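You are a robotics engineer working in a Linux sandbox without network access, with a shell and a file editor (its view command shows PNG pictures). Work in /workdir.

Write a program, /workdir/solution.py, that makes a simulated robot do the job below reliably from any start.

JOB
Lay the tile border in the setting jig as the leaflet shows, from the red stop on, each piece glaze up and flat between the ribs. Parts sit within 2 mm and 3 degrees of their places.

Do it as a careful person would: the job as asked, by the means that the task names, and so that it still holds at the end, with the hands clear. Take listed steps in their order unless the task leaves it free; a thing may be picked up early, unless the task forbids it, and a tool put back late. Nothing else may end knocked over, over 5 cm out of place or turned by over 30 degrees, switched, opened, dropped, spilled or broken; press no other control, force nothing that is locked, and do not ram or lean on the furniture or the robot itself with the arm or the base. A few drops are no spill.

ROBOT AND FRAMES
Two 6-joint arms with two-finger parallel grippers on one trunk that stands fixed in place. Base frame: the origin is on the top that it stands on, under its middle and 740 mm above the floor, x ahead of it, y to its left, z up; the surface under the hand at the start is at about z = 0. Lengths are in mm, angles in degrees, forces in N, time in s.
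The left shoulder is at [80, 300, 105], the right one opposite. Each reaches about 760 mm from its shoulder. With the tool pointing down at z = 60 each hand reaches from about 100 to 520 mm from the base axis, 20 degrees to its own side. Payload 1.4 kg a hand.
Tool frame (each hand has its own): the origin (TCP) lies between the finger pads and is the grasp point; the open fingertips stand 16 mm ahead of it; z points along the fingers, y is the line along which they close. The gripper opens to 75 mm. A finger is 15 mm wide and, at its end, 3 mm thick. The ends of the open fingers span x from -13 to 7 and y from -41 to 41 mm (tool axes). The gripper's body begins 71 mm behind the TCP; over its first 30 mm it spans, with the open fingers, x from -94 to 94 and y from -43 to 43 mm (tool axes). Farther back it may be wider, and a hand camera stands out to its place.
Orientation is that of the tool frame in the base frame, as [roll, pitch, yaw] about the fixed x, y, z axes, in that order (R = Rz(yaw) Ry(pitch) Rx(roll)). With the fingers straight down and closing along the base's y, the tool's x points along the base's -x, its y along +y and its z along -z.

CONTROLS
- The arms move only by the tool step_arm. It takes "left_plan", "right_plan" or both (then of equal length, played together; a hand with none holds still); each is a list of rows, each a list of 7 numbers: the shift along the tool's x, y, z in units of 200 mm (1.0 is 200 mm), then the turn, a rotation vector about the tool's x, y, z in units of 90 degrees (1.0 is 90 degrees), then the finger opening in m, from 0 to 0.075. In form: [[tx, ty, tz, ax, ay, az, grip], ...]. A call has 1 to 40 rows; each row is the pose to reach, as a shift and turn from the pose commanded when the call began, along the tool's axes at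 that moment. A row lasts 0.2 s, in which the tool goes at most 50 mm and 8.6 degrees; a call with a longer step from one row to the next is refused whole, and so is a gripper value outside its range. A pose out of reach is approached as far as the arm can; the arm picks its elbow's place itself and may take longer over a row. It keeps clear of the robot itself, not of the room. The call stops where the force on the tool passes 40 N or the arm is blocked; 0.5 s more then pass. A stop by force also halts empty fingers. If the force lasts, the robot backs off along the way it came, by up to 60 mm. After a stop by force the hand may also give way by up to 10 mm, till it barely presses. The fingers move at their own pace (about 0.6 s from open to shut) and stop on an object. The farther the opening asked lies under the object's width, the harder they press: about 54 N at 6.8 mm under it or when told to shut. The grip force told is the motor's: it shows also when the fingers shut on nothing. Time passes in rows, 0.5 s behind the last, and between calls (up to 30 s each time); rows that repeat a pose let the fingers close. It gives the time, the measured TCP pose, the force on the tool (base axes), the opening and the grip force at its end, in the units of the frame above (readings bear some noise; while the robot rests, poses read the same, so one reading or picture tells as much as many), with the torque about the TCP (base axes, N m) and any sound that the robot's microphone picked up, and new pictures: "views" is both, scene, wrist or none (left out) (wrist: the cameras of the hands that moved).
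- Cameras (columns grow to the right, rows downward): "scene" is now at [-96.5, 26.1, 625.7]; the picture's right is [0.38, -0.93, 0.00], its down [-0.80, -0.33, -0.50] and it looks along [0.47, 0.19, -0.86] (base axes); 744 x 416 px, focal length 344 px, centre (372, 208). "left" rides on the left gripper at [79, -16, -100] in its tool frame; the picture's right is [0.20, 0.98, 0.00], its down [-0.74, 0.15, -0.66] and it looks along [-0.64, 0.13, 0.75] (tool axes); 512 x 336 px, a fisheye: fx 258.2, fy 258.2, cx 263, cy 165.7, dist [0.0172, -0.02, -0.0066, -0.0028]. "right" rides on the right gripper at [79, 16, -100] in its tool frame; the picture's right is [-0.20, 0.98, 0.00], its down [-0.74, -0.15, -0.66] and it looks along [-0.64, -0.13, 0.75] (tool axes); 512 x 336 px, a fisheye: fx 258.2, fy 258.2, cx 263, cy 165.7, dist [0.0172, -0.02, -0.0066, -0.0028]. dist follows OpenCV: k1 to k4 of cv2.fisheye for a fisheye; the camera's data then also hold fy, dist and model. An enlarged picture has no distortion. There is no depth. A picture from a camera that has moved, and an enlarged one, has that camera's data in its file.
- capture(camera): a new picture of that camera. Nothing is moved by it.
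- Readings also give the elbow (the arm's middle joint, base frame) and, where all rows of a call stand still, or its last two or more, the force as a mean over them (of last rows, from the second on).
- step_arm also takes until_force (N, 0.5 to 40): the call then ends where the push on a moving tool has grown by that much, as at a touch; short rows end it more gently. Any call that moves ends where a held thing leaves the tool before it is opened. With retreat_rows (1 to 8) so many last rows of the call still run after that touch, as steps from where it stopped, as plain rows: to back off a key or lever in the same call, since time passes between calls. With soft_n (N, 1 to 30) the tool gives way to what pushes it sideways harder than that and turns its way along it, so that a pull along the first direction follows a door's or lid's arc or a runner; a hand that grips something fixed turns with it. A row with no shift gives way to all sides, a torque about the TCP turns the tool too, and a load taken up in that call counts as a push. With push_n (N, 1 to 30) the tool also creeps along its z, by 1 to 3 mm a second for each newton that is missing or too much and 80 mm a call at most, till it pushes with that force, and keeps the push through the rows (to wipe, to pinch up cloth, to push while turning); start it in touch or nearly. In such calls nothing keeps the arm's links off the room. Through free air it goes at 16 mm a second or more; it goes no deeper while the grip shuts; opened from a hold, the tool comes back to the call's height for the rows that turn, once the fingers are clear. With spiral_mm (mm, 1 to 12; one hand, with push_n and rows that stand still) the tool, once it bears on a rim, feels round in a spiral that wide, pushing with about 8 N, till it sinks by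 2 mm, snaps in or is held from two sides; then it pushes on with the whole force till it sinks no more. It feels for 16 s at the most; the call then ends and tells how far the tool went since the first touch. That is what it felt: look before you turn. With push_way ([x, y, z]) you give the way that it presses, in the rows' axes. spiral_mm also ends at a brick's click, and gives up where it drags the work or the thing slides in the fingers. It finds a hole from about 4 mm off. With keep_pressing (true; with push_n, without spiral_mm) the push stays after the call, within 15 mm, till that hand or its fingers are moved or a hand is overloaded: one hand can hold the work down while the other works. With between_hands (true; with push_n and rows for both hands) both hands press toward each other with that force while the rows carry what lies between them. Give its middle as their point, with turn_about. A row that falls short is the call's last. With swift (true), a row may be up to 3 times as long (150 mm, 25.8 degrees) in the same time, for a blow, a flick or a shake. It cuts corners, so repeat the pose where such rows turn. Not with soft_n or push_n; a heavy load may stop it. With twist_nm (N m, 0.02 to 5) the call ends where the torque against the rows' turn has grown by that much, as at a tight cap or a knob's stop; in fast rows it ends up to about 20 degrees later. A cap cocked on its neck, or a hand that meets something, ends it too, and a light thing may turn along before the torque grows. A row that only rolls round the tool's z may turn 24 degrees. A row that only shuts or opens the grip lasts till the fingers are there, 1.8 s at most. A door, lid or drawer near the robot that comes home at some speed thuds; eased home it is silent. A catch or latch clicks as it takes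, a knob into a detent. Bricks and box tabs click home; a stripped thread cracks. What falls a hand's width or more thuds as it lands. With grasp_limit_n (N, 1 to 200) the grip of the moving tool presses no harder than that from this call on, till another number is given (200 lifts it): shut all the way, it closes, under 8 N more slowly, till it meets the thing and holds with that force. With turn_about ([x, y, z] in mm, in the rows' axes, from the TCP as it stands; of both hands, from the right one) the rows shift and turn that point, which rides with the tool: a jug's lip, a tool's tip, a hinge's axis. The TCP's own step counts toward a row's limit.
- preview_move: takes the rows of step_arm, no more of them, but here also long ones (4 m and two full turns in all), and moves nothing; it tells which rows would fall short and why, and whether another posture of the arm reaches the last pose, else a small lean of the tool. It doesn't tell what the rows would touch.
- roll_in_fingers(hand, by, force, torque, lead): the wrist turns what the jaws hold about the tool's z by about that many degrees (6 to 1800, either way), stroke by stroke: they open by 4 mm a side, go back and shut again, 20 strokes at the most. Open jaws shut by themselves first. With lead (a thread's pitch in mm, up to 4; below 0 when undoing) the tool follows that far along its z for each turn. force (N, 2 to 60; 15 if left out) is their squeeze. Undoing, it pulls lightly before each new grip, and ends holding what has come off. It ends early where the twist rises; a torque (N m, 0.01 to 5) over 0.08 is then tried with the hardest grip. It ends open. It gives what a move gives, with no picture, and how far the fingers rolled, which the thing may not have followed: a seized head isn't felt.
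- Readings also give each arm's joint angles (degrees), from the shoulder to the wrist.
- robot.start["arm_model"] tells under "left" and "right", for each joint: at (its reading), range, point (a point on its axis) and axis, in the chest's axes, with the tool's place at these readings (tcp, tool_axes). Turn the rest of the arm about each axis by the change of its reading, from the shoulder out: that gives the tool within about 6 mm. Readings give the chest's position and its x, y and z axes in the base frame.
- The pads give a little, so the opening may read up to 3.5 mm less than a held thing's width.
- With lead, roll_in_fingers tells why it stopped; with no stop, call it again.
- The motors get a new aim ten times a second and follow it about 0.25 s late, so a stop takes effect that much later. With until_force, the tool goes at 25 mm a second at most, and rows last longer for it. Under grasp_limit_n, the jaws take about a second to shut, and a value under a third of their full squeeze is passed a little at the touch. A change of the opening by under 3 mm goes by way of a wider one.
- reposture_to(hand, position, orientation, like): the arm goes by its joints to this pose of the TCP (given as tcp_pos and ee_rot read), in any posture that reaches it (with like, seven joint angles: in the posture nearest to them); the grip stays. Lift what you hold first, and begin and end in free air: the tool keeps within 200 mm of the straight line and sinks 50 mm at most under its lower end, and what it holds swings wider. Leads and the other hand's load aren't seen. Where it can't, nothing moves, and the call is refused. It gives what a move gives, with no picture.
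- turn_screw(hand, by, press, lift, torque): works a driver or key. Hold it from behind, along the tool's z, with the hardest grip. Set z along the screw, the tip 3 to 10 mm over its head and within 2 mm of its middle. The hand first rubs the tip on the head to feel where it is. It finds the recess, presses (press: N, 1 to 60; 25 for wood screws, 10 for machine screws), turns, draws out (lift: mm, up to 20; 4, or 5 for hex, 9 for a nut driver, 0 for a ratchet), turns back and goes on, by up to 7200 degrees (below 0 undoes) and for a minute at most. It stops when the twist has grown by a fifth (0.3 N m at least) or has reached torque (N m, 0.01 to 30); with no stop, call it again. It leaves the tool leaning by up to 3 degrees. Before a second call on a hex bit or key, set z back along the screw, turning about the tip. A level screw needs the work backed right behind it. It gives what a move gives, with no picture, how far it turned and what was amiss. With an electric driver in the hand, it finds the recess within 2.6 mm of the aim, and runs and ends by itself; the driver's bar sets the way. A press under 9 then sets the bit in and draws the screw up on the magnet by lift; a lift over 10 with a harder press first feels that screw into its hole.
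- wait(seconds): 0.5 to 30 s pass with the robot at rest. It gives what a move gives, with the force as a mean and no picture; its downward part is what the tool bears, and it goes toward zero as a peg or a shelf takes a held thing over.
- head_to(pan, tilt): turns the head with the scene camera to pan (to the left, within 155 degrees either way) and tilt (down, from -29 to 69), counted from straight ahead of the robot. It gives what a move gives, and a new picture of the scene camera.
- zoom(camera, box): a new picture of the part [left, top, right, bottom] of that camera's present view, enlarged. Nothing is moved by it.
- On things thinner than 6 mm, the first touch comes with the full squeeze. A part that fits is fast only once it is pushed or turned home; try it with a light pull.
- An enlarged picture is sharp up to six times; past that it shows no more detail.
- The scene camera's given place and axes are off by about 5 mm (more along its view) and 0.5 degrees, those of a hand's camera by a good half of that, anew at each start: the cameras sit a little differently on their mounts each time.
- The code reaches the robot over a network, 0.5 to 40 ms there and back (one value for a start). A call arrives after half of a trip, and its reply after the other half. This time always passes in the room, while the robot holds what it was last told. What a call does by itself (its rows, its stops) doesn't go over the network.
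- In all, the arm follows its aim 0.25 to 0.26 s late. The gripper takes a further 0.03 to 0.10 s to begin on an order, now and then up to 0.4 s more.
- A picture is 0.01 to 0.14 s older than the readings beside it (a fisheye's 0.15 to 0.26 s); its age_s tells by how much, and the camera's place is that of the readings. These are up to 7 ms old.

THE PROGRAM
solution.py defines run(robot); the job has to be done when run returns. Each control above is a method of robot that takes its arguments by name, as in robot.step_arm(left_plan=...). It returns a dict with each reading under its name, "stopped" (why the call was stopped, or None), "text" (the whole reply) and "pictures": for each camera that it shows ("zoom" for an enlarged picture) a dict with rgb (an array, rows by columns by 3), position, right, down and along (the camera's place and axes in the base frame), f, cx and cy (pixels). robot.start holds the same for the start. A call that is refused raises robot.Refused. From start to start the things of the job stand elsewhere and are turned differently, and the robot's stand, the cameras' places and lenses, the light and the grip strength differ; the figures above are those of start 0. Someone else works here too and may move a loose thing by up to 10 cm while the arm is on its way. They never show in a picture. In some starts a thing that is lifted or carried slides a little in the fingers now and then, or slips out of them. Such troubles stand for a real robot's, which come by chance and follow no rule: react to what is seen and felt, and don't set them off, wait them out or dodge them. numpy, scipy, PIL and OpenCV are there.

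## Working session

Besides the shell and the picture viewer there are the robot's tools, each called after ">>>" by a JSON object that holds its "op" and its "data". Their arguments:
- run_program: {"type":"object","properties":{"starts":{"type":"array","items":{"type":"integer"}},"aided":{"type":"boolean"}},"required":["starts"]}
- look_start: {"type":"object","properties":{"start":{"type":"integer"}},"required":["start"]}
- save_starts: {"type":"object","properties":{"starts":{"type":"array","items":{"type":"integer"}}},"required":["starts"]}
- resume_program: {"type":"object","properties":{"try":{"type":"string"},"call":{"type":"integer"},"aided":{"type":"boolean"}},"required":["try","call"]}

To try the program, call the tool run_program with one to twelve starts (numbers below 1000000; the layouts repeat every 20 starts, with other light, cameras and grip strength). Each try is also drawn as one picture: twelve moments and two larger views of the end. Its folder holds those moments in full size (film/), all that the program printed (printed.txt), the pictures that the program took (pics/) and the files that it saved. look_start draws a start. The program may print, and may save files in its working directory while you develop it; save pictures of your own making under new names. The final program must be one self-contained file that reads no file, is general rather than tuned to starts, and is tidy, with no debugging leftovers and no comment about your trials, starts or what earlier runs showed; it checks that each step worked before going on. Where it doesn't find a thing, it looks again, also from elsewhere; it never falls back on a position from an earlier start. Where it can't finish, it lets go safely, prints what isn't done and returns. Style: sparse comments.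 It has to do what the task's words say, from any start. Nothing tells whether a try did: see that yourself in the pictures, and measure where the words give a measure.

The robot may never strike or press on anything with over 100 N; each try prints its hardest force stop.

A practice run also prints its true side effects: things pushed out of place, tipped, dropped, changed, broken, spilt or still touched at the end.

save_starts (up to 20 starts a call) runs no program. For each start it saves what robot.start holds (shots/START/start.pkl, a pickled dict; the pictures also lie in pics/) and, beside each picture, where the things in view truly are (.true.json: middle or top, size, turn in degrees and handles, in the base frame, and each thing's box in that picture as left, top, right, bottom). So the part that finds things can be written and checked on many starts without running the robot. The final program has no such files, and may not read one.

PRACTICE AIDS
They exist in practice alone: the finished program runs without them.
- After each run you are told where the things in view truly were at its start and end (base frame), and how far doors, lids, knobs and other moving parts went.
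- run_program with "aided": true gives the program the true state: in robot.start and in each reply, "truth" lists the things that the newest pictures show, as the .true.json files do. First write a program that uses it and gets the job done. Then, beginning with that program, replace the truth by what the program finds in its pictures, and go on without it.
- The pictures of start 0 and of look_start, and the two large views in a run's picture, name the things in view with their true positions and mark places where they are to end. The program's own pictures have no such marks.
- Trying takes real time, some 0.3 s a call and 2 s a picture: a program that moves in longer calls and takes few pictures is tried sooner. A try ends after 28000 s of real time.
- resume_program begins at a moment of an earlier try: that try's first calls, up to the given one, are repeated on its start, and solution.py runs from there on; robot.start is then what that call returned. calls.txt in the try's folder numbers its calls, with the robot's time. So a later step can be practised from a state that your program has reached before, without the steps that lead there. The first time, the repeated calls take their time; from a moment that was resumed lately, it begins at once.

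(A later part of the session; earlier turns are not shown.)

```bash
cd /workdir && cat src/c_arm.py
```

```text
# ---------------------------------------------------------------- the arms' geometry

BASES = {"left": np.array([60, 300, 105]), "right": np.array([60, -300, 105])}
LINKS = [(shift(), 2), (shift(20), 1), (shift(0, 0, 264), 1), (shift(245, 0, 60), 1), (shift(0, 0, -74), 0), (shift(), 2)]
DOWN = turn(1, np.pi)
TOOL = shift(-44, 0, -166.3) @ DOWN
LIMITS = np.array([[-148, -88, -58, -178, -88, -118], [148, 118, 85, -2, 88, 118]]) * DEG
MASSES = [(1, 1.4, (0, 0, 130)), (2, 1.0, (125, 0, 50)), (3, 0.45, (0, 0, -50)), (5, 0.9, (-10, 0, -60))]
TIP = 16.4
TIP_CORNERS = np.array([(-1, 0, TIP), (6, 0, TIP)])
APEX = np.array([6.3, 1.4, 15.7])
FINGER = np.array([(x, y, z) for z, xs, ys in ((16.5, (-2, 7), (-0.7, 3.5)), (-8, (-20, 7), (-0.7, 10)),
                                               (-55, (-52, 12), (-0.7, 26))) for x in xs for y in ys])
OPEN = 75.0
TOUCH = 18


def link_poses(side, q):
    poses = [shift(*BASES[side])]
    for (offset, axis), angle in zip(LINKS, q):
        poses.append(poses[-1] @ offset @ turn(axis, angle))
    return poses[1:]


def forward(side, q):
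    return link_poses(side, q)[-1] @ TOOL


def inverse(side, T):
    """Joint angles for a tool pose; the elbow comes out straight if it is too far."""
    wrist = T @ inv(TOOL)
    w = wrist[:3, 3] - BASES[side]
    azimuth = np.arctan2(w[1], w[0])
    M = turn(2, -azimuth) @ wrist
    pitch = np.arctan2(M[0, 2], M[2, 2])
    x, z = np.hypot(w[0], w[1]) - 20 + 74 * np.sin(pitch), w[2] + 74 * np.cos(pitch)
    upper, lower = 264, np.hypot(245, 60)
    bend = np.arccos(np.clip((x * x + z * z - upper ** 2 - lower ** 2) / (2 * upper * lower), -1, 1))
    shoulder = np.arctan2(x, z) - np.arctan2(lower * np.sin(bend), upper + lower * np.cos(bend))
    elbow = bend - np.arctan2(245, 60)
    return np.array([azimuth, shoulder, elbow, pitch - shoulder - elbow, np.arcsin(np.clip(-M[1, 2], -1, 1)),
                     np.arctan2(M[1, 0], M[1, 1])])


def tip_height(T):
    return apply(T, TIP_CORNERS)[:, 2].min()


def joint_margin(q):
    return min((q - LIMITS[0]).min(), (LIMITS[1] - q).min()) / DEG


def gravity_torques(side, q):
    poses, torques = link_poses(side, q), np.zeros(6)
    for link, mass, centre in MASSES:
        at = apply(poses[link], centre)
        for k in range(1, link + 1):
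            lever, axis = at - poses[k][:3, 3], poses[k][:3, LINKS[k][1]]
            torques[k] += 0.00981 * mass * (lever[0] * axis[1] - lever[1] * axis[0])
    return torques


def to_polar(side, T):
    """Azimuth, radius and height about an arm's base, and the hand's spin, pitch and roll."""
    x, y = T[:2, 3] - BASES[side][:2]
    azimuth = np.arctan2(y, x)
    angles = Rotation.from_matrix((turn(2, -azimuth) @ T @ DOWN)[:3, :3]).as_euler("ZYX")
    return np.r_[azimuth, np.hypot(x, y), T[2, 3], angles]


def from_polar(side, c):
    return (flat_pose(*BASES[side][:2], c[2], c[0]) @ shift(c[1]) @ turn(2, c[3]) @ turn(1, c[4]) @ turn(0, c[5]) @ DOWN)


def steps_between(A, B, length, angle):
    v = to_vector(inv(A) @ B)
    return int(max(norm(v[:3]) / length, norm(v[3:]) / angle)) + 1


def line(A, B, length=20, angle=5 * DEG):
    v, n = to_vector(inv(A) @ B), steps_between(A, B, length, angle)
    return [A @ from_vector(v * k / n) for k in range(1, n + 1)]


def arc(side, a, b, pace):
    """Poses from one polar pose to another, with a soft start and stop."""
    d = abs(b - a)
    n = int(1.5 / pace * max(np.hypot(d[0] * max(a[1], b[1]), norm(d[1:3])) / 38,
                      (abs((b - a)[[0, 3]].sum()) + d[4:].sum()) / (7.5 * DEG), d[3] / (12 * DEG))) + 1
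    s = np.arange(1, n + 1) / n
    return [from_polar(side, a + (b - a) * t) for t in s * s * (3 - 2 * s)]


# ---------------------------------------------------------------- self-calibration

FOOT, OFFSET, SAG, MOUNT, STRAY = (slice(k, k + 6) for k in range(0, 30, 6))
TARGET = slice(30, 34)


class Estimator:
    """A Kalman filter over the errors of an arm (its foot's pose, joint offsets and sag, its camera's mount, and what
    these leave unexplained at the present pose) and the place (x, y, z, yaw) of the thing that it is working on."""

    def __init__(self, side, camera):
        self.side, self.nominal_camera = side, camera
        self.mean, self.covariance = np.zeros(34), np.zeros((34, 34))
        self.reset(FOOT, [0, 0, 0, 0, -0.7 * DEG, 0], spread(4, 1.5, 0.5, 0))
        self.reset(OFFSET, 0, np.array([1.2, 1, 1.2, 2.5, 2.5, 3]) * DEG)
        self.reset(SAG, np.array([0, 0.02, 0.02, 0.8, 0.5, 0]) * DEG, np.array([0, 0.06, 0.08, 0.4, 0.5, 0]) * DEG)
        self.reset(MOUNT, 0, spread(2.5, 4, 0.4, 0.4))

    def reset(self, part, mean, sigma):
        self.mean[part] = mean
        self.covariance[part], self.covariance[:, part] = 0, 0
        self.covariance[part, part] = np.diag(np.square(sigma))

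    def aim(self, T, xy, z, yaw):
        self.reset(TARGET, [*T[:3, 3], yaw_of(T)], [xy, xy, z, yaw * DEG])

    def target(self):
        return flat_pose(*self.mean[TARGET])

    def tool(self, q, x):
        q = q + x[OFFSET] + x[SAG] * gravity_torques(self.side, q)
        return self.foot(x) @ forward(self.side, q) @ from_vector(x[STRAY])

    def foot(self, x):
        return shift(*BASES[self.side]) @ from_vector(x[FOOT]) @ shift(*-BASES[self.side])

    def camera(self, x):
        return self.nominal_camera @ from_vector(x[MOUNT])

    def joints_for(self, T):
        """The joint readings at which the tool truly is at T."""
        x = self.mean
        q = inverse(self.side, inv(self.foot(x)) @ T @ inv(from_vector(x[STRAY]))) - x[OFFSET]
        return q - x[SAG] * gravity_torques(self.side, q)

    def linearise(self, residual, x):
        r = residual(x)
        return r, np.array([residual(x + d) - r for d in np.eye(len(x)) * 1e-5]).T / 1e-5

    def update(self, residual, noise, gate=40):
        """Takes in a measurement unless it is too unlikely."""
        x, P = self.mean, self.covariance
        for _ in range(3):
            r, J = self.linearise(residual, x)
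            weight, innovation = inv(J @ P @ J.T + noise), J @ (x - self.mean) - r
            x = self.mean + P @ J.T @ weight @ innovation
        if innovation @ weight @ innovation > gate:
            return False
        self.mean, self.covariance = x, P - P @ J.T @ weight @ J @ P
        return True

    def discrepancy(self, q, seen, pivot):
        """The residual between the target's pose as the camera saw it and as the state predicts it."""
        P = shift(*pivot)
        return lambda x: to_vector(inv(flat_pose(*x[TARGET]) @ P) @ self.tool(q, x) @ self.camera(x) @ seen @ P)

    def uncertainty(self, q, pivot):
        expected = inv(self.tool(q, self.mean) @ self.camera(self.mean)) @ self.target()
        J = self.linearise(self.discrepancy(q, expected, pivot), self.mean)[1]
        return np.sqrt(np.diag(J @ self.covariance @ J.T))


def find_fingertips(views):
    """Pixels of the two open fingers' tips, which are the topmost things that stay dark in all the views."""
    brightest = np.max([view.rgb.mean(-1) for view in views], 0)
    view, tips = views[0], []
    for sign in (-1, 1):
        apex = APEX * [1, sign, 1] + [0, sign * OPEN / 2, 0]
        u, v = view.project(apply(view.pose @ inv(view.mount), apex))
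        left, top = int(u) - 45, int(v) - 40
        patch = cv2.resize(brightest[top:top + 100, left:left + 90], None, fx=4, fy=4, interpolation=cv2.INTER_LINEAR)
        labels = ndimage.label(patch < np.percentile(patch, [3, 50]).mean())[0]
        rows, columns = np.nonzero(labels == np.bincount(labels[-1], minlength=2)[1:].argmax() + 1)
        if len(rows) and rows.min() > 0:
            tips.append((apex, np.array([columns[rows < rows.min() + 12].mean() + 0.5, rows.min()]) / 4 + [left, top]))
    return tips


# ---------------------------------------------------------------- an arm

# How far a held piece may be from where it was gripped, if it stayed and if it slid, and the rounds of search.
TILE_PLAY = [((0.7, 0.5, 0.5, 0.6, 0.7, 0.6), 1), ((2.5, 0.5, 2, 1.2, 3.5, 1.2), 2)]
LINER_PLAY = [((0.1, 0.4, 0.3, 0.3, 0.8, 0.3), 1), ((0.1, 0.4, 1, 0.3, 3, 0.4), 2)]


class Trouble(Exception):
    """A step did not work out; the job goes on after a new look."""


class Arm:
    """Moves in true poses, as far as the estimator knows them. It keeps the piece that it holds, that piece's pose in
    the tool's frame (hold), and the jig's pose as its own camera last measured it."""

    def __init__(self, robot, side):
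        self.robot, self.side = robot, side
        self.grip, self.held, self.hold, self.first_hold, self.jig = OPEN, None, None, None, None
        self.read(robot.start)
        self.estimator = Estimator(side, inv(self.reading) @ camera_pose(robot.start["pictures"][side]))
        self.command, self.in_step, self.lead = self.reading, False, np.zeros(6)

    def read(self, reply):
        self.reading = shift(*reply[self.side + "_tcp_pos"])
        self.reading[:3, :3] = Rotation.from_euler("xyz", reply[self.side + "_ee_rot"], degrees=True).as_matrix()
        self.q = inverse(self.side, self.reading)
        self.opening = reply[self.side + "_opening"]

    def pose(self):
        return self.estimator.tool(self.q, self.estimator.mean)

    def margin(self, T):
        return joint_margin(self.estimator.joints_for(T))

    def follow(self, poses, **options):
        """Runs through the poses; false if the arm was stopped or fell short."""
        return self.send([forward(self.side, self.estimator.joints_for(T) + self.lead) for T in poses], **options)

    def send(self, commands, **options):
        commands = [T for A, B in zip([self.command] + commands, commands) for T in line(A, B, 48, 8.4 * DEG)]
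        commands += commands[-1:] * 2
        for first in range(0, len(commands), 20):
            batch = commands[first:first + 20]
            rows = [to_vector(inv(self.command) @ T) / np.repeat([200, 90 * DEG], 3) for T in batch]
            plan = [[*map(float, row), self.grip / 1000] for row in rows]
            reply = self.robot.step_arm(**{self.side + "_plan": plan}, **options)
            self.read(reply)
            if reply["stopped"] or "out of reach" in reply["text"]:
                self.command, self.in_step, self.lead = self.reading, False, np.zeros(6)
                return False
            self.command = batch[-1]
        return True

    def resume(self):
        """The commanded pose is unknown at first and after a stop; this sets it."""
        if not self.in_step:
            self.command, self.in_step = self.reading, True
            angles = Rotation.from_matrix(self.reading[:3, :3]).as_euler("xyz", degrees=True)
            self.read(self.robot.reposture_to(hand=self.side, position=self.reading[:3, 3].tolist(),
                                              orientation=angles.tolist()))

    def move(self, T, **options):
        """Moves in a straight line."""
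        self.resume()
        start = self.estimator.tool(inverse(self.side, self.command) - self.lead, self.estimator.mean)
        return self.follow(line(start, T, 12), **options)

    def settle(self, T, tolerance, lever, vertical=2.0):
        """Moves to T and leads the command until the sticking joints rest near enough to it. The tolerance holds
        sideways for points up to a lever's length from the TCP."""
        for attempt in range(12):
            if not self.move(T, until_force=TOUCH):
                return False
            error = T[:3, 3] - self.pose()[:3, 3]
            twist = abs(to_vector(inv(self.pose()) @ T)[5])
            if max(norm(error[:2]) / tolerance, twist * lever / tolerance, abs(error[2]) / vertical) < 1 + attempt / 10:
                break
            self.lead = np.clip(self.lead + 0.7 * (self.estimator.joints_for(T) - self.q), -1.5 * DEG, 1.5 * DEG)
        return True

    def sink(self, T):
        """Lowers the tool to T; tells by how much it stays too high."""
        for beyond in (0.7, 2, 3.5):
            if not self.move(shift(0, 0, -beyond) @ T, until_force=TOUCH) or self.pose()[2, 3] - T[2, 3] < 0.8:
                break
        return self.pose()[2, 3] - T[2, 3]

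    def touch(self, T, above=0):
        """Lowers the fingertips, from up to that far above T, till they rest on something; tells by how much they then
        are higher than at T."""
        self.lead, height = np.zeros(6), np.inf
        for beyond in np.arange(4 - above, 14, 3):
            moved = self.move(shift(0, 0, -beyond) @ T, until_force=TOUCH)
            before, height = height, self.pose()[2, 3] - T[2, 3]
            if not moved or height + beyond > 5 and before - height < 1.5:
                break
        return tip_height(self.pose()) - tip_height(T)

    def slide(self, poses, way):
        """Steps through the poses till the tool no longer follows along that way; false if it meets nothing."""
        reached = -np.inf
        for T in poses:
            if not self.move(T, until_force=TOUCH):
                return True
            before, reached = reached, way @ self.pose()[:3, 3]
            if way @ T[:3, 3] - reached > 6 and reached - before < 2:
                return True
        return False

    def note_touch(self):
        """Takes in that the fingertips rest on the surface under the estimator's target."""
        def residual(x):
            return apply(self.estimator.tool(self.q, x), TIP_CORNERS)[:, 2].min(keepdims=True) - x[TARGET][2]
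        return self.estimator.update(residual, np.eye(1) * 0.2 ** 2, gate=12)

    def rise(self, height):
        """Lifts the tool straight up until the fingertips, and what they hold, are at least that high."""
        self.resume()
        T = self.pose()
        lowest = corners(T @ self.hold, self.held.size)[:, 2].min() if self.held else tip_height(T)
        if lowest < height - 3:
            self.lead, goal = np.zeros(6), shift(0, 0, height - lowest) @ T
            if self.move(goal) and self.held:
                self.settle(goal, 4, 0, 3)

    def set_grip(self, opening, **options):
        self.resume()
        self.grip = opening
        return self.send([self.command] * 2, **options)

    def holds(self):
        return self.held is not None and -5 < self.opening - self.held.width(self.hold) < 3

    def check_hold(self):
        if not self.holds():
            raise Trouble(f"the {self.held} is not in the fingers")

    def sight_held(self, view):
        """Measures how the piece sits in the fingers: as it was gripped, unless the view shows that it has slid."""
        order = [0, 1, 2, 3, 4, 5] if abs(self.hold[1, 0]) < 0.7 else [1, 0, 2, 4, 3, 5]
        stayed, slid = (fit(SHAPES[self.held.form], self.pose() @ self.first_hold, [view],
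                            (np.array(sigma) * [1, 1, 1, DEG, DEG, DEG])[order], search=search)
                        for sigma, search in (LINER_PLAY if self.held.form == "liner" else TILE_PLAY))
        best = slid if slid.support() > stayed.support() + 0.1 else stayed
        if best.support() > (0.35 if self.held.form == "liner" else 0.6):
            self.hold = inv(self.pose()) @ best.pose
        elif self.held.form != "liner":
            raise Trouble(f"the {self.held} cannot be made out in the fingers")

    def look(self):
        picture = self.robot.zoom(camera=self.side, box=[135, 0, 391, 256])["pictures"]["zoom"]
        self.estimator.reset(STRAY, 0, spread(0.5, 0.5, 0.2, 0.2))
        view = View(picture)
        view.mount = self.estimator.camera(self.estimator.mean)
        view.pose = self.pose() @ view.mount
        for sign in (-1, 1):
            view.block(apply(self.pose(), (FINGER + [0, self.opening / 2, 0]) * [1, sign, 1]))
        return view

    def measure(self, view, shape, pivot, least, boxes=()):
        """Finds the estimator's target in the view and corrects both; false if it is not there."""
        estimator = self.estimator
        sigma = np.hypot(estimator.uncertainty(self.q, pivot), spread(0.7, 0.7, 0.2, 0.2))
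        search = int(np.clip(np.log2(sigma[:2].max()) + 0.5, 1, 3))
        result = fit(shape, estimator.target(), [view], sigma, pivot, boxes, search)
        if result.support() < least:
            return False
        noise = inv(result.information / 2 + np.diag(spread(99, 99, 99, 99) ** -2))
        noise += np.diag(spread(0.15, 0.2, 0.15, 0.05) ** 2)
        found = estimator.update(estimator.discrepancy(self.q, inv(view.pose) @ result.pose, pivot), noise)
        view.mount = estimator.camera(estimator.mean)
        view.pose = self.pose() @ view.mount
        return found

    def locate_camera(self, views):
        """Corrects the camera's mount by where the fingertips show."""
        tips = find_fingertips(views)

        def residual(x):
            points = apply(inv(self.estimator.camera(x)), [apex for apex, _ in tips])
            return (points[:, :2] / points[:, 2:] * views[0].f + views[0].centre - [pixel for _, pixel in tips]).ravel()
        return len(tips) == 2 and self.estimator.update(residual, np.eye(4) * 0.7 ** 2)
```

```bash
cd /workdir && cat src/d_scene.py src/e_plan.py
```

```text
# ---------------------------------------------------------------- finding things with the head camera

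# Logarithms of red, green and blue relative to the wooden top.
GLAZES = {"blue": (-1.5, -1.05, -0.45), "orange": (0, -0.48, -0.97), "green": (-0.26, 0, 0), "white": (0.08, 0.22, 0.45),
          "grey": (-0.2, -0.12, 0.05), "bare": (-0.2, -0.35, -0.45)}
TRAY = (-0.52, -0.41, -0.18)


@dataclass(eq=False)
class Piece:
    colour: str
    form: str
    pose: np.ndarray
    askew: bool = False
    relayed: bool = False

    @property
    def size(self):
        return SIZE[self.form]

    @property
    def kind(self):
        return self.colour, self.form

    def width(self, grip):
        """Between the fingers; the grip may also be given as its inverse, the hold."""
        return self.size[int(abs(grip[1, 1]) > 0.7)]

    def __str__(self):
        return f"{self.colour} {self.form}"


def raster(xs, ys, z=0.0):
    return np.stack(np.meshgrid(xs, ys, [z]), -1)[:, :, 0].astype(float)


def chroma(tint):
    return tint - np.mean(tint, axis=-1, keepdims=True)


def colour_distance(tint, reference):
    d = tint - np.asarray(reference)
    return np.hypot(norm(chroma(d), axis=-1), 0.5 * d.mean(-1))


def balance(views):
    """Gives each view a tint: the logarithm of its colours, less that of the wooden top under the light there."""
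    table, samples = raster(np.arange(80, 500, 8), np.arange(-700, 700, 8)), []
    for view in views:
        view.tint, pixels = np.log(view.rgb + 6), view.project(table)
        values, inside = view.sample(view.tint, pixels)
        samples.append((pixels[inside], values[inside]))
    values = np.concatenate([v for _, v in samples])
    values = values[values.mean(1) > np.percentile(values.mean(1), 30)]
    warmth = values[:, 0] - values[:, 2]
    wood = np.median(values[warmth > np.median(warmth)], 0)
    for view, (pixels, values) in zip(views, samples):
        def terms(p):
            return np.dstack([np.ones(p.shape[:-1]), p / view.rgb.shape[1::-1] - 0.5])
        light, A = np.zeros((3, 3)), terms(pixels[None])[0]
        for limit in (0.6, 0.3, 0.2, 0.15):
            off = values - A @ light - wood
            use = (norm(chroma(off), axis=1) < 0.07) & (abs(off.mean(1)) < limit)
            light = np.linalg.solve(A[use].T @ A[use] + np.eye(3), A[use].T @ (values[use] - wood))
        everywhere = raster(np.arange(view.rgb.shape[1]), np.arange(view.rgb.shape[0]))[..., :2]
        view.tint = (view.tint - wood - terms(everywhere) @ light).astype(np.float32)


def facing(views, T):
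    """The views, the one with T nearest to its middle first."""
    return sorted(views, key=lambda view: abs(view.project(T[:3, 3]) / view.rgb.shape[1::-1] - 0.5).max())


def tint_at(views, X):
    """The tint at the points X in the first view that shows them, else nan."""
    result = np.full(X.shape, np.nan)
    for view in views[::-1]:
        values, inside = view.sample(view.tint, view.project(X))
        result[inside] = values[inside]
    return result


def scan(view, image, height, cell, angles, rate, least):
    """Local maxima of rate(picture) over flat poses, where picture is the image seen from above, turned by each angle."""
    eye, axis = view.pose[:3, 3], view.pose[:3, :3] @ np.r_[(np.array(image.shape[1::-1]) / 2 - view.centre) / view.f, 1]
    middle, n = eye + axis * (height - eye[2]) / axis[2], int(500 / cell)
    camera = np.array([[view.f, 0, view.centre[0] - 0.5], [0, view.f, view.centre[1] - 0.5], [0, 0, 1]])
    peaks = []
    for angle in angles:
        frame = flat_pose(*middle, angle) @ shift(-n * cell, -n * cell)
        homography = camera @ (inv(view.pose) @ frame)[:3, [0, 1, 3]] * [cell, cell, 1]
        score = rate(cv2.warpPerspective(image, homography, (2 * n, 2 * n), flags=cv2.INTER_LINEAR | cv2.WARP_INVERSE_MAP))
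        for row, column in np.argwhere((score > least) & (score >= cv2.dilate(score, np.ones((9, 9))))):
            T = frame @ shift(column * cell, row * cell)
            if 20 < T[0, 3] < 580 and abs(T[1, 3]) < 800:
                peaks.append((score[row, column], T))
    return peaks


def strongest(peaks, apart):
    kept = []
    for peak in sorted(peaks, key=lambda peak: -peak[0]):
        if all(norm(peak[1][:2, 3] - other[1][:2, 3]) > apart for other in kept):
            kept.append(peak)
    return kept


def patch_mean(picture, cell, length, width):
    return cv2.blur(picture, (int(length / cell) | 1, int(width / cell) | 1))


def moved(picture, cell, x, y):
    """For each pixel, the value at (x, y) from it."""
    return np.roll(picture, (-round(y / cell), -round(x / cell)), (0, 1))


def find_jig(views, laid):
    def rate(picture):
        yellow, red = cv2.split(picture)
        sides, ends = patch_mean(yellow, 4, 300, 4), patch_mean(yellow, 4, 4, 80)
        frame = sum(moved(sides, 4, 0, s * 47) - moved(sides, 4, 0, s * 60) + 0.5 * moved(ends, 4, s * 157, 0) for s in (-1, 1))
        return np.minimum(frame / 3, 0.5) * np.minimum(0.3 + moved(patch_mean(red, 4, 4, 70), 4, -166, 0), 1)

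    peaks, shape = [], JigShape(laid)
    for view in views:
        r, g, b = np.moveaxis(view.tint, -1, 0)
        marks = np.clip(np.dstack([g - b - 0.1, r - g - 0.3]) * 2.5, 0, 1)
        peaks += scan(view, cv2.GaussianBlur(marks, (0, 0), 2), JIG_FLOOR + 6, 4, np.arange(0, 360, 3) * DEG, rate, 0.05)
    fits = [fit(shape, shift(0, 0, -6) @ T, facing(views, T)[:1], spread(4, 0.3, 0.3, 1.5))
            for _, T in strongest(peaks, 60)[:3]]
    best = max(fits, key=Fit.support, default=None)
    return flat_pose(*best.pose[:2, 3], JIG_FLOOR, yaw_of(best.pose)) if best and best.support() > 0.55 else None


def tile_candidates(views, form):
    """Rectangles of the tile's size with an edge on every side and none inside."""
    a, b = SIZE[form][:2]

    def rate(picture):
        across = [np.tanh(np.sqrt(cv2.transform(cv2.Sobel(picture, -1, *order) ** 2, np.ones((1, 3)))) / 1.2)
                  for order in ((1, 0), (0, 1))]
        ends = cv2.dilate(patch_mean(across[0], 2, 1, b - 6), np.ones((1, 2)))
        flanks = cv2.dilate(patch_mean(across[1], 2, a - 6, 1), np.ones((2, 1)))
        sides = [moved(ends, 2, s * a / 2, 0) for s in (-1, 1)] + [moved(flanks, 2, 0, s * b / 2) for s in (-1, 1)]
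        return (np.min(sides, 0) + np.mean(sides, 0)) / 2 - patch_mean(across[0] + across[1], 2, a - 12, b - 12)

    angles = np.arange(0, 90 if a == b else 180, 7.5) * DEG
    peaks = [peak for view in views for peak in scan(view, 2 * np.exp(view.tint / 2), 15, 2, angles, rate, 0.35)]
    return [(score, form, shift(0, 0, -12) @ T) for score, T in strongest(peaks, 14)[:30]]


def liner_candidates(views):
    """Dark bars of the liner's size."""
    def rate(dark):
        third, flank, end = (patch_mean(dark, 3, *size) for size in ((100, 12), (280, 6), (20, 12)))
        return (np.mean([moved(third, 3, x, 0) for x in (-104, -104, 0, 104, 104)], 0)
                - np.maximum(moved(flank, 3, 0, -27), moved(flank, 3, 0, 27))
                - 0.1 * (moved(end, 3, -172, 0) + moved(end, 3, 172, 0)))

    peaks = [peak for view in views for peak in
             scan(view, np.clip(-0.7 - view.tint.mean(-1), 0, 1), 13, 3, np.arange(0, 180, 3) * DEG, rate, 0.3)]
    return [(score + 1, "liner", shift(0, 0, -11) @ T) for score, T in strongest(peaks, 25)[:6]]


def glaze_colour(views, form, T):
    a, b, h = SIZE[form]
    share = np.linspace(-0.35, 0.35, 7)
    tint = np.median(tint_at(facing(views, T), apply(T, raster(share * a, share * b, h))), (0, 1))
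    return min(GLAZES, key=lambda name: colour_distance(tint, GLAZES[name]))


def along_ray(T, form, eye, height):
    """The pose at another height in which a piece's top shows to the eye at the same place."""
    ray = eye - apply(T, (0, 0, SIZE[form][2]))
    return shift(*ray * (height - T[2, 3]) / ray[2]) @ T


def identify(views, score, form, T, boxes):
    """The piece that a candidate shows, lying in a tray or on the table; None if the views do not bear it out."""
    a, b = SIZE[form][:2]
    views = facing(views, T)
    eye = views[0].pose[:3, 3]
    X = apply(T, raster(np.arange(-a / 2 - 22, a / 2 + 22, 3), np.arange(-b / 2 - 22, b / 2 + 22, 3))).reshape(-1, 3)
    ring = tint_at(views, X[None])[0][~np.any([hidden_by(*box, eye, X, 5) for box in boxes + [(T, SIZE[form])]], 0)]
    wood, tray = colour_distance(ring, 0), colour_distance(ring, TRAY)
    wood, tray = np.sum(wood < np.minimum(tray, 0.16)), np.sum(tray < np.minimum(wood, 0.22))
    if wood + tray <= 0.52 * len(ring):
        return None
    floor = TRAY_FLOOR if tray > 0.4 * wood else 0
    sigma = spread(3, 0.1, 0.1, 1.5) * [3, 1, 1, 1, 1, 1] if form == "liner" else spread(2, 0.1, 0.1, 4)
    result = fit(WHOLE[form], along_ray(T, form, eye, floor), views[:1], sigma, boxes=boxes)
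    T = flat_pose(*result.pose[:2, 3], floor, yaw_of(result.pose))
    if result.support() < (0.5 if form == "liner" else 1.22 - score):
        return None
    return Piece("black" if form == "liner" else glaze_colour(views, form, T), form, T)


def find_pieces(views, jig):
    """The loose pieces, those outside the jig."""
    candidates = liner_candidates(views) + tile_candidates(views, "square") + tile_candidates(views, "narrow")
    pieces = []
    for score, form, T in sorted(candidates, key=lambda candidate: -candidate[0]):
        boxes = [(p.pose, p.size) for p in pieces] + [(shift(0, 0, -JIG_FLOOR) @ jig, JIG_SIZE)]
        if all(box_distance(*box, T[:3, 3]) > 6 for box in boxes):
            pieces += filter(None, [identify(views, score, form, T, boxes)])
    return pieces


def find_strays(views, kind, jig, known):
    """Rough poses of pieces of that kind that are none of the known ones: they lean on something, or lie on the jig."""
    colour, form = kind
    strays = []
    for _, _, T in liner_candidates(views) if form == "liner" else tile_candidates(views, form):
        eye = facing(views, T)[0].pose[:3, 3]
        twins = [along_ray(p.pose, form, eye, T[2, 3]) for p in known + strays if p.kind == kind]
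        if form != "liner" and glaze_colour(views, form, T) != colour or any(
                box_distance(twin, SIZE[form], corners(T, np.multiply(SIZE[form], 0.5))).max() < 3 for twin in twins):
            continue
        high = along_ray(T, form, eye, JIG_FLOOR + 6)
        pose = high if box_distance(jig, JIG_SIZE, high[:3, 3]) == 0 else along_ray(T, form, eye, 10)
        strays.append(Piece(colour, form, pose, askew=True))
    return strays


def room_on_table(views, lifted):
    """A function that tells how far the bare top extends around points, once those pieces are lifted off it."""
    cell, corner = 4, np.array([-40, -640])
    X = raster(corner[0] + np.arange(130) * cell, corner[1] + np.arange(320) * cell)
    off = np.fmin.reduce([colour_distance(tint_at([view], X), 0) for view in views])
    bare = ndimage.median_filter(off < 0.14, 3)
    for piece in lifted:
        bare |= hidden_by(piece.pose, piece.size, views[0].pose[:3, 3], X.reshape(-1, 3), 8).reshape(bare.shape)
    specks = ndimage.binary_fill_holes(bare) & ~ndimage.binary_dilation(ndimage.binary_opening(~bare, np.ones((5, 5))), iterations=3)
    room = ndimage.distance_transform_edt(np.pad(bare | specks, 1))[1:-1, 1:-1] * cell
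    return lambda points: ndimage.map_coordinates(room, ((points[:, :2] - corner) / cell).T[::-1], order=1)


# ---------------------------------------------------------------- planning

TRAVEL, HIGH = 56, 95
CARRY = {"narrow": 46, "square": 46, "liner": 56, "fallen liner": 56}
GRIP_HEIGHT = {"narrow": 4.0, "square": 4.0, "liner": 9.5}
ROLL = (-23 * DEG, 44 * DEG)
TILTS = np.array([0, 8, -8, 16, -16, 24, -24]) * DEG
HAND = np.array([(x, y, z) for x in (-94, 94) for y in (-43, 43) for z in (-71, -110)])
POSTS, POST_RADII = np.array([(-20, 0, 0), *BASES.values()]), np.array([60, 80, 80])


def post_gap(arm, T):
    """The room that the hand's camera and the wrist have left before they are too near to the robot's posts."""
    parts = apply(T, [arm.estimator.nominal_camera[:3, 3] + [6, 0, 0], inv(TOOL)[:3, 3]])
    return (norm((parts[:, None] - POSTS)[..., :2], axis=-1) - POST_RADII - [[0], [45]]).min()


def liner_gap(pose):
    return (box_distance(pose, SIZE["liner"], POSTS) - POST_RADII).min()


def rolling(pose, grip, way):
    """Tool poses that roll a fallen liner that way about its axis, and one that draws the fingers back from it."""
    level = tool_over(0, yaw_of(grip @ DOWN), 0)
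    poses = [pose @ shift(0, 0, 8) @ turn(0, way * angle) @ level for angle in np.linspace(*ROLL, 12)]
    return poses, poses[-1] @ shift(0, 0, -48)


def lifted(T, height):
    return shift(0, 0, height - T[2, 3]) @ T


def tool_over(height, spin, tilt):
    """The tool with its fingertips at that height over the origin, leaning about the line along which it closes."""
    T = turn(2, spin) @ turn(1, -tilt) @ DOWN @ shift(*-TIP_CORNERS.mean(0))
    return shift(0, 0, height - tip_height(T)) @ T


def finger_room(piece, grip, others):
    """The gap that is free beside the two gripped sides."""
    sides = [(x, y * piece.width(grip) / 2, 0) for x in (-12, 0, 12) for y in (-1, 1)]
    points = apply(piece.pose @ turn(2, yaw_of(grip)), sides)
    return min([box_distance(p.pose, p.size, points).min() for p in others if p is not piece], default=99)


class Planner:
    """Keeps hands and liners clear of the robot's own posts, and of whatever stands behind and beside the job."""

    def __init__(self):
        self.outline, self.far, self.rng = np.zeros((1, 3)), 500, np.random.default_rng(0)
        self.failures = []

    def include(self, points):
        self.outline = np.r_[self.outline, points]
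        self.far = self.outline[:, 0].max()

    def failures_at(self, piece):
        """The tool poses in which picking failed at that piece."""
        return [T for T in self.failures if norm((T - piece.pose)[:2, 3]) < 22]

    def clear(self, arm, T, hold=None, margin=3, gap=-20):
        """Whether the arm reaches T without touching anything; hold is given for a liner in the hand."""
        hand, y = apply(T, HAND), self.outline[:, 1]
        behind = hand[:, 0] > self.far + 35 + 0.3 * hand[:, 2]
        beside = (hand[:, 1] < y.min() - 120) | (hand[:, 1] > y.max() + 120)
        stretched = norm((hand - BASES[arm.side])[:, :2], axis=1) > 465
        if arm.margin(T) < margin or (behind | beside & stretched).any() or post_gap(arm, T) < margin:
            return False
        return hold is None or corners(T @ hold, SIZE["liner"])[:, 0].max() < self.far + 20 and liner_gap(T @ hold) > gap

    def effort(self, arm, form, pose, grip):
        """The cost of gripping or releasing a piece at that pose; infinite if it cannot be done."""
        ends = [pose @ grip, lifted(pose, max(CARRY[form] + 6, pose[2, 3] + 35)) @ grip]
        if not all(self.clear(arm, T, inv(grip) if "liner" in form else None) for T in ends):
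            return np.inf
        crowding = [apply(ends[0], HAND)[:, 0].max() - self.far - 20, 25 - post_gap(arm, ends[0]),
                    170 - to_polar(arm.side, ends[0])[1], 20 - liner_gap(pose) if "liner" in form else 0]
        return 25 / min(arm.margin(T) for T in ends) + np.maximum(crowding, 0).sum() / 5

    def grips(self, arm, piece, others):
        """(cost, grip) for each way in which the arm can pick the piece up."""
        options = []
        for spin, tilt in itertools.product(np.arange(0, 6, np.pi if piece.form == "liner" else np.pi / 2), TILTS):
            grip = tool_over(GRIP_HEIGHT[piece.form], spin, tilt)
            cost = self.effort(arm, piece.form, piece.pose, grip) + (tilt / (8 * DEG)) ** 2
            if cost < np.inf:
                tried = sum(abs(T[:, 1] @ piece.pose @ grip[:, 1]) > 0.7 for T in self.failures_at(piece))
                crosswise = piece.width(grip) != piece.size[1]
                options.append((cost + 3 * max(0, 14 - finger_room(piece, grip, others)) + 6 * tried + 9 * crosswise, grip))
        return options

    def seat(self, arm, form, grip, start, jig, slot):
        """(cost, the piece's pose in the jig) for the best way round, coming from the tool pose start. The camera sees
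        more from the empty side."""
        options = []
        for spin in np.arange(2) * np.pi + (0 if abs(grip[1, 1]) > 0.7 else np.pi / 2):
            pose = shift(*np.multiply(SLOTS[slot], (0.998, 0.99, 1))) @ turn(2, spin)
            swing = abs(to_polar(arm.side, jig @ pose @ grip) - to_polar(arm.side, start))[3]
            extra = swing if form == "liner" else 1.5 * ((pose @ grip)[0, 0] < 0)
            options.append((self.effort(arm, form, jig @ pose, grip) + extra, pose))
        return min(options, key=lambda option: option[0])

    def direct(self, arm, piece, others, jig, slot):
        """(cost, grip) for each way in which the arm can take the piece to its slot."""
        options = [(cost + self.seat(arm, piece.form, grip, piece.pose @ grip, jig, slot)[0], grip)
                   for cost, grip in self.grips(arm, piece, others) if piece.width(grip) == piece.size[1]]
        return [option for option in options if option[0] < np.inf]

    def spots(self, piece, room, arms):
        """Poses on the bare table, those handiest for these arms first."""
        axis = np.linspace(-0.5, 0.5, 15)[:, None] * [piece.size[0], 0, 0]
        spots = [flat_pose(x, y, 0, yaw * DEG) for x in range(50, 400, 15) for y in range(-560, 561, 20)
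                 for yaw in range(0, 360, 20)]
        spots.sort(key=lambda T: max(abs(norm(T[:2, 3] - BASES[arm.side][:2]) - 290) for arm in arms)
                   + self.rng.uniform(0, 60))
        return itertools.islice((T for T in spots if room(apply(T, axis)).min() > piece.size[1] / 2 + 18), 800)

    def rolling_spot(self, arm, grip, ways, room, boxes):
        """The first of these ways for which there is room to roll the held liner, and the pose to set it down in."""
        body = np.vstack([HAND * [share, 1, 1] for share in np.linspace(-1, 1, 9)]
                         + [(FINGER + [0, 18, 0]) * [1, sign, 1] for sign in (-1, 1)])
        for way in ways:
            options = []
            for pose in self.spots(arm.held, room, [arm]):
                roll, away = rolling(pose, grip, way)
                X, poses = apply(roll[-1], body), roll[::3] + [roll[-1], away]
                if (all(box_distance(T, size, X[X[:, 2] < T[2, 3] + size[2] + 4]).min() > 12 for T, size in boxes)
                        and all(self.clear(arm, T) for T in poses)):
                    cramped = 12 * (room(X[X[:, 2] < 12]).min() < 8) + 25 / min(map(arm.margin, poses))
                    options.append((self.effort(arm, arm.held.form, pose, grip) + cramped, pose))
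            cost, pose = min(options, key=lambda option: option[0], default=(np.inf, None))
            if cost < np.inf:
                return way, pose
        raise Trouble("there is no room to stand the liner up")

    def relay(self, giver, taker, piece, others, room, jig, slot):
        """(cost, grip, pose) for ways to set the piece down on the bare table where the taker can go on with it."""
        grips, options = self.grips(giver, piece, others), []
        if not grips or not self.grips(taker, Piece(piece.colour, piece.form, jig @ shift(*SLOTS[slot])), []):
            return []
        for pose in self.spots(piece, room, [giver, taker]):
            cost, grip = min(((c + self.effort(giver, piece.form, pose, g), g) for c, g in grips), key=lambda o: o[0])
            onward = cost < np.inf and self.direct(taker, Piece(piece.colour, piece.form, pose), [], jig, slot)
            if onward:
                options.append((cost + min(c for c, _ in onward), grip, pose))
            if len(options) == 25:
                break
        return options

    def route(self, arm, goal):
        """Poses that lead to the goal; by way of others if the direct swing is not clear."""
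        hold = arm.hold if arm.held and "liner" in arm.held.form else None
        start, pace = arm.pose(), 0.6 if arm.held else 1
        gap = 0 if hold is None else min(0, liner_gap(start @ hold) - 3, liner_gap(goal @ hold) - 3)
        a, b = to_polar(arm.side, start), to_polar(arm.side, goal)

        def passable(T):
            return self.clear(arm, T, hold, 2, gap) or min(pose_distance(T, end) for end in (start, goal)) < 12

        def length(vias):
            return sum(norm((d - c) * [300, 1, 1, 100, 0, 0]) + 40 for c, d in zip([a] + vias, vias + [b]))

        for count in (0, 400, 1500):
            detours = [[]]
            for _ in range(count):
                detours.append([a + (b - a) * s for s in np.sort(self.rng.uniform(0, 1, self.rng.integers(1, 4)))])
                for via in detours[-1]:
                    via[[0, 3]] += self.rng.normal(size=2) * [0.3, 0.5]
                    via[1] = self.rng.uniform(190, 400)
            for vias in sorted(detours, key=length):
                if all(passable(from_polar(arm.side, via)) for via in vias):
                    poses = [T for c, d in zip([a] + vias, vias + [b]) for T in arc(arm.side, c, d, pace)]
                    if all(map(passable, poses)):
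                        return poses
        raise Trouble("there is no clear way for the hand")

    def side_view(self, arm, pose, height):
        """A tool pose over a piece, from which the camera sees it from another side than it does now."""
        seen_from = arm.pose()
        for tilt, spin in itertools.product(TILTS, np.array([90, -90, 120, -120, 60, -60, 40, -40]) * DEG):
            T = shift(*pose[:2, 3]) @ tool_over(height, yaw_of(seen_from @ DOWN) + spin, tilt)
            if self.clear(arm, T) and abs(to_polar(arm.side, T)[3] - to_polar(arm.side, seen_from)[3]) < np.pi:
                return T
        raise Trouble("the piece cannot be seen from the side")

    def top_view(self, arm, pose, grip, height):
        """A tool pose over a piece, turned as for the grip and, if it can be, with the camera in line with the piece."""
        for share, ahead, tilt in itertools.product((1, 0.5, 0), (0, 25, -25, 50, -50), TILTS):
            frame = flat_pose(*pose[:2, 3], 0, yaw_of(pose @ grip @ DOWN))
            T = frame @ shift(ahead, -share * arm.estimator.nominal_camera[1, 3]) @ tool_over(height, 0, tilt)
            if self.clear(arm, T):
                return T
        return lifted(pose, height - tip_height(grip)) @ grip

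    def leading_end(self, arm, pose):
        """The end of a liner to set down first: that for which the arm has more play while the other one overhangs."""
        return max((1, -1), key=lambda end: arm.margin(pose @ shift(-26 * end) @ turn(1, 3 * DEG * end) @ inv(arm.hold)))

    def probe(self, arm, slots, y):
        """The first of these slots at which the arm can touch a laid liner and the tile beside it, and the two poses."""
        here = to_polar(arm.side, arm.pose())[3]
        for slot, tilt in itertools.product(slots, TILTS):
            pairs = [[arm.jig @ shift(SLOTS[slot][0], aside) @ tool_over(SIZE[form][2], spin * DEG, tilt)
                      for aside, form in ((y, "liner"), (0, "square"))] for spin in (0, 90, 180, 270)]
            pairs = [pair for pair in pairs if all(self.clear(arm, shift(0, 0, z) @ T) for T in pair for z in (0, 15))]
            if pairs:
                return slot, min(pairs, key=lambda pair: abs(to_polar(arm.side, pair[0])[3] - here))
        raise Trouble("the liner is out of reach")

    def viewpoints(self, arm, jig, count):
        """Tool poses, as unlike each other as can be, from which the hand camera sees the jig well."""
        options = []
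        for _ in range(4000):
            tilt, distance = self.rng.uniform(-10, 35), self.rng.uniform(170, 360)
            frame = jig @ shift(self.rng.uniform(-110, 110)) @ turn(2, self.rng.uniform(-np.pi, np.pi))
            T = frame @ turn(1, -tilt * DEG) @ turn(0, self.rng.uniform(-8, 8) * DEG) @ DOWN @ shift(0.4 * distance - 79, 0, 100 - 0.92 * distance)
            if T[2, 3] > 90 and self.clear(arm, shift(15) @ T, margin=6) and self.clear(arm, T, margin=6):
                options.append((arm.estimator.joints_for(T) * [2, 2, 2, 2, 2, 1], distance / 120 + abs(tilt) / 50, T))
        chosen = []
        while options and len(chosen) < count:
            chosen.append(max(options, key=lambda o: min([norm(o[0] - c[0]) for c in chosen], default=0) - o[1]))
            options = [o for o in options if o is not chosen[-1]]
        return [T for _, _, T in chosen]
```

```bash
cd /workdir && sed -n 1,270p src/f_job.py
```

```text
# ---------------------------------------------------------------- the job

PARK = np.array([130 * DEG, 350, 130, 0, 0, 0])
FINGER_FLOOR = {"narrow": 5.5, "square": 5.5, "liner": 12.7}


def misfit(form, T, slot):
    """How far the corners of a piece, posed in the jig's frame, are off their places: sideways and upward."""
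    quarter = np.pi / 2 if form == "square" else np.pi
    home = shift(*SLOTS[slot]) @ turn(2, np.round(yaw_of(T) / quarter) * quarter)
    d = corners(T, SIZE[form]) - corners(home, SIZE[form])
    return abs(d[:, :2]).max(), d[:, 2].max()


def levelled(T, height):
    return flat_pose(*T[:2, 3], height, yaw_of(T))


def sloped(pose, places, heights):
    """The pose of a liner whose top was felt at these places along it, higher by these heights than in the given pose."""
    slope, height = np.polyfit(places, heights, 1) if len(places) > 1 else (0, heights[0])
    return pose @ shift(0, 0, height) @ turn(1, -np.arctan(slope))


def liner_shift(view, pose):
    """How far the end of a liner that a hand camera faces is off, along it, from where the pose has it."""
    length, _, height = SIZE["liner"]
    way, along = np.sign(view.pose[:3, 2] @ pose[:3, 0]), np.arange(0, 280, 2)
    X = apply(pose, raster(way * along, [-19, -15, -6, -3, 0, 3, 6, 15, 19], height - 2))
    light, inside = view.sample(view.rgb.max(-1), view.project(X))
    core, flank = light[2:7].min(0), np.minimum(light[:2].max(0), light[7:].max(0))
    there, gone = core < 0.65 * flank, core > np.maximum(0.75 * flank, 1.5 * np.percentile(core[:40], 70) + 15)
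    evidence = np.select([~inside.all(0), there, gone, along > length / 2], [0, 1, -2, -1])
    return along[(np.cumsum(evidence) - abs(along - length / 2) / 20).argmax()] - length / 2


class Job:
    def __init__(self, robot):
        self.robot, self.arms, self.planner = robot, [Arm(robot, side) for side in BASES], Planner()
        self.laid, self.pieces, self.calibrated = {}, [], set()
        self.jig = self.origin = self.views = None
        self.rng, self.setbacks, self.fresh, self.detour = np.random.default_rng(0), 0, False, False

    # ------------------------------------------------------------ getting about and looking round

    def swing(self, arm, goal):
        for _ in range(2):
            arm.resume()
            if arm.follow(self.planner.route(arm, goal)):
                return
            if arm.held:
                arm.check_hold()
        raise Trouble("the hand met something on its way")

    def park(self, arm):
        goal = PARK * [np.sign(BASES[arm.side][1]), 1, 1, 1, 1, 1]
        if abs(to_polar(arm.side, arm.pose())[0] - goal[0]) > 10 * DEG:
            arm.rise(HIGH if arm.margin(lifted(arm.pose(), HIGH + TIP)) > 2 else TRAVEL)
            self.swing(arm, from_polar(arm.side, goal))

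    def go(self, arm, goal):
        """Swings the hand to the goal while the other arm stands aside."""
        for other in self.arms:
            if other is not arm:
                self.park(other)
        self.swing(arm, goal)

    def close_up(self, scene, point):
        """An enlarged part of the head camera's view, around that point."""
        size = np.array(scene.rgb.shape[1::-1])
        half = size / 2 * scene.f / 700
        middle = np.clip(scene.project(point), half, size - half)
        box = np.clip(np.r_[middle - half, middle + half], 0, np.tile(size, 2))
        return View(self.robot.zoom(camera="scene", box=box.tolist())["pictures"]["zoom"])

    def everything(self):
        return self.pieces + [Piece(*BORDER[slot], self.jig @ T) for slot, T in self.laid.items()]

    def missing(self):
        return [slot for slot in range(len(BORDER)) if slot not in self.laid]

    def offset(self, arm):
        """The shift from where the head camera sees things to where this arm finds them."""
        return shift() if arm.jig is None else shift(*(arm.jig - self.jig)[:2, 3])

    def room(self, piece):
        return room_on_table(self.views, [piece] if piece.pose[2, 3] < 2 and self.fresh else [])

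    def survey(self):
        for arm in self.arms:
            self.park(arm)
        self.views, aside = [], self.rng.uniform(-3, 3, 2) * min(self.setbacks, 2)
        for pan, points in ((24, [(290, 510), (290, 170)]), (-24, [(290, -510), (290, -170), (110, 0)])):
            scene = View(self.robot.head_to(pan=float(pan + aside[0]), tilt=float(55 + aside[1]))["pictures"]["scene"])
            self.views += [self.close_up(scene, (*point, 10)) for point in points]
        balance(self.views)
        jig = find_jig(self.views, self.laid)
        if jig is None:
            raise Trouble("the jig is not in sight")
        if self.jig is None or pose_distance(self.jig, jig) > 5:
            for arm in self.arms:
                arm.jig = None
        self.jig, self.pieces, self.fresh = jig, find_pieces(self.views, jig), True
        for piece in self.pieces:
            piece.askew = len(self.planner.failures_at(piece)) in (1, 2)
        kind = BORDER[self.missing()[0]]
        if sum(p.kind == kind for p in self.everything()) < BORDER.count(kind):
            self.pieces += [p for p in find_strays(self.views, kind, jig, self.everything())
                            if len(self.planner.failures_at(p)) < 3 and p.pose[0, 3] < self.planner.far + 15][:1]
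        self.planner.include(np.vstack([corners(p.pose, p.size) for p in self.pieces if p.kind in BORDER and not p.askew]
                                       + [corners(jig, JIG_SIZE)]))

    def calibrate(self, arm):
        """Looks at the jig from several sides, which shows how the arm's readings err."""
        arm.estimator = Estimator(arm.side, arm.estimator.nominal_camera)
        arm.estimator.aim(self.jig, 7, 0.3, 1.5)
        arm.grip, views, misses = OPEN, [], 0
        for T in self.planner.viewpoints(arm, self.jig, 9):
            self.go(arm, T)
            view = arm.look()
            sight = apply(inv(self.jig), view.pose[:3, 3] - view.pose[:3, 2] * view.pose[2, 3] / view.pose[2, 2])
            if arm.measure(view, JigShape(self.laid), (np.clip(sight[0], -110, 110), 0, 0), 0.65 if views else 0.7):
                views.append(view)
            else:
                misses += 1
            if len(views) == 6 or misses == 4:
                break
        if len(views) < 6 or not arm.locate_camera(views):
            raise Trouble(f"the {arm.side} arm could not be calibrated")
        arm.jig = arm.estimator.target()
        self.calibrated.add(arm)

    # ------------------------------------------------------------ picking up and setting down

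    def sight_tile(self, arm, piece, touching=False):
        view = arm.look()
        if touching and not arm.note_touch():
            raise Trouble(f"the fingers met something beside the {piece}")
        if not arm.measure(view, SHAPES[piece.form], (0, 0, 0), 0.4 if touching else 0.55):
            raise Trouble(f"the {piece} is not where it was")
        return arm.estimator.target()

    def pick_tile(self, arm, piece, grip):
        """The fingertips first feel for the surface beside the tile, since one picture gives no depth."""
        self.go(arm, lifted(piece.pose, TRAVEL - GRIP_HEIGHT[piece.form]) @ grip)
        arm.estimator.aim(piece.pose, 7, 2, 3)
        floor = shift(0, 0, -GRIP_HEIGHT[piece.form]) @ self.sight_tile(arm, piece) @ grip
        arm.grip = piece.width(grip) + 8
        if not arm.settle(shift(0, 0, piece.size[2] + 6) @ floor, 1.2, 20) or arm.touch(floor) > 7:
            raise Trouble(f"the fingers met something beside the {piece}")
        self.grasp(arm, piece, self.sight_tile(arm, piece, touching=True), grip)

    def locate_tile(self, arm, piece, grip):
        """The pose of a tile that lies askew, from two sides; the head camera has told the ray that it lies on."""
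        self.go(arm, self.planner.top_view(arm, piece.pose, grip, HIGH))
        views = [arm.look()]
        self.go(arm, self.planner.side_view(arm, piece.pose, HIGH))
        views.append(arm.look())
        eye = facing(self.views, piece.pose)[0].pose[:3, 3]
        best = max((fit(SHAPES[piece.form], along_ray(piece.pose, piece.form, eye, height), views,
                        spread(4, 4, 10, 6), search=3) for height in range(2, 44, 6)), key=Fit.support)
        if best.support() < 0.6:
            raise Trouble(f"the {piece} cannot be made out")
        return best.pose

    def locate_liner(self, arm, piece, grip):
        """The camera looks straight down on the liner, so that its height does not matter, and the fingertips feel that."""
        pose, height = levelled(piece.pose, piece.pose[2, 3]), HIGH if piece.askew else TRAVEL
        sigma = np.array([0.1, 12, 12, 0.01, 0.05, 0.04] if piece.askew else [0.1, 8, 4, 0.01, 0.01, 0.03])
        for _ in range(3):
            self.go(arm, self.planner.top_view(arm, pose, grip, height))
            view = arm.look()
            best = max((fit(SHAPES[form], pose, [view], sigma, search=3) for form in ("liner", "fallen liner")), key=Fit.support)
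            if best.support() < 0.55:
                raise Trouble(f"the {piece} is not where it was")
            pose = levelled(best.pose, pose[2, 3])
            if abs(apply(inv(pose), view.pose[:3, 3])[1]) < 12:
                break
        above = 50 - pose[2, 3] if piece.askew else 8
        top = shift(0, 0, piece.size[2] - GRIP_HEIGHT["liner"]) @ grip
        places = [x for x in (-50, 50) if piece.askew and self.planner.clear(arm, pose @ shift(x, 0, above) @ top)] + [0]
        arm.grip, heights = 1, []
        for x in places:
            self.go(arm, pose @ shift(x, 0, above + 4) @ top)
            arm.settle(pose @ shift(x, 0, above + 4) @ top, 1.5, 0, 4)
            heights.append(arm.touch(lifted(pose, -6) @ shift(x) @ top, pose[2, 3] + 6 + above) - pose[2, 3] - 6)
            arm.rise(pose[2, 3] + piece.size[2] + (above + 4 if x else heights[-1] + 8))
        felt = sloped(pose, places, heights)
        if min(heights) + pose[2, 3] < -12 or abs(liner_shift(view, felt)) > 32 and not piece.askew:
            raise Trouble(f"the {piece} is not where it was")
        return felt

    def pick_liner(self, arm, piece, grip):
        pose = self.locate_liner(arm, piece, grip)
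        arm.set_grip(32)
        self.grasp(arm, piece, pose, grip)

    def stand_up(self, arm, piece, grip):
        """Rolls a fallen liner onto its foot and picks it up again. It shows only then which side was the round one."""
        boxes = [(p.pose, p.size) for p in self.pieces if p is not piece and p.form == "liner"] + [(shift(0, 0, -14) @ self.jig, JIG_SIZE)]
        room = self.room(piece)
        for way in (1, -1, -1, 1, 1, -1):
            way, spot = self.planner.rolling_spot(arm, inv(arm.hold), (way, -way), room, boxes)
            self.put_down(arm, spot, 30)
            roll, away = rolling(piece.pose, grip, way)
            arm.grip = 34
            arm.settle(shift(0, 0, 14) @ roll[0], 1.5, 20)
            arm.touch(roll[0], 4)
            low = shift(0, 0, arm.pose()[2, 3] - roll[0][2, 3])
            arm.set_grip(0)
            arm.follow([shift(0, 0, min(3 * k, 14)) @ low @ T for k, T in enumerate(roll)])
            arm.touch(shift(0, 0, 3) @ low @ roll[-1], 10)
            low, arm.grip = shift(0, 0, arm.pose()[2, 3] - roll[-1][2, 3] + 2), 36
            arm.move(low @ roll[-1])
            arm.move(low @ away)
            piece.form, arm.grip = "liner", OPEN
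            self.pick_liner(arm, piece, grip)
            if piece.form == "liner":
                return
        raise Trouble("the liner does not stand up")

    def take_up(self, arm, piece, pose, grip):
        """Takes a piece whose pose has been measured, with the hand leaning as the piece does."""
        self.go(arm, lifted(pose, max(pose[2, 3] + 30, TRAVEL)) @ grip)
        arm.grip = piece.width(grip) + 10
        arm.settle(pose @ shift(0, 0, piece.size[2] + 3 - GRIP_HEIGHT[piece.form]) @ grip, 1.2, 20)
        self.grasp(arm, piece, pose, grip)

    def grasp(self, arm, piece, pose, grip):
        if not arm.settle(shift(0, 0, 0.3) @ pose @ grip, 0.8, 40, 0.8):
            raise Trouble(f"the fingers met something beside the {piece}")
        slip = to_vector(inv(arm.pose()) @ pose @ grip) * [1, 0, 1, 0, 1, 0]
        arm.held, arm.hold = piece, from_vector(slip) @ inv(grip)
        arm.set_grip(0, grasp_limit_n=45)
        if piece.form == "liner" and arm.opening > 19:
            piece.form, arm.hold = "fallen liner", arm.hold @ shift(0, 0, 6)
        arm.first_hold = arm.hold
        if not arm.holds():
            self.release(arm, TRAVEL, 12)
            raise Trouble(f"the {piece} did not come between the fingers")
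        if box_distance(self.jig, JIG_SIZE, pose[:3, 3]) > 0 or self.origin is None:
            self.origin = arm.pose() @ arm.hold

    def release(self, arm, height, gap=7):
        """Opens the fingers a little and draws them up to that height."""
        opening, arm.held = min(max(arm.opening, arm.held.width(arm.hold)) + gap, OPEN), None
        arm.set_grip(opening)
        arm.rise(height)
        arm.grip = OPEN

    def lift(self, arm):
        arm.rise(max(CARRY[arm.held.form], min((arm.pose() @ arm.hold)[2, 3] + 25, 65)))
        arm.check_hold()

    def put_down(self, arm, pose, height=TRAVEL):
        piece = arm.held
        self.lift(arm)
        self.go(arm, lifted(pose, CARRY[piece.form]) @ inv(arm.hold))
        arm.check_hold()
        if piece.form in TOPS:
            with suppress(Trouble):
                arm.sight_held(arm.look())
        goal = pose @ inv(arm.hold)
        if arm.settle(shift(0, 0, 12) @ goal, 1.5, piece.size[0] / 2):
            arm.sink(shift(0, 0, -1) @ goal)
        arm.check_hold()
        piece.pose, piece.askew = levelled(arm.pose() @ arm.hold, pose[2, 3]), False
        self.release(arm, height)

    # ------------------------------------------------------------ laying
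```

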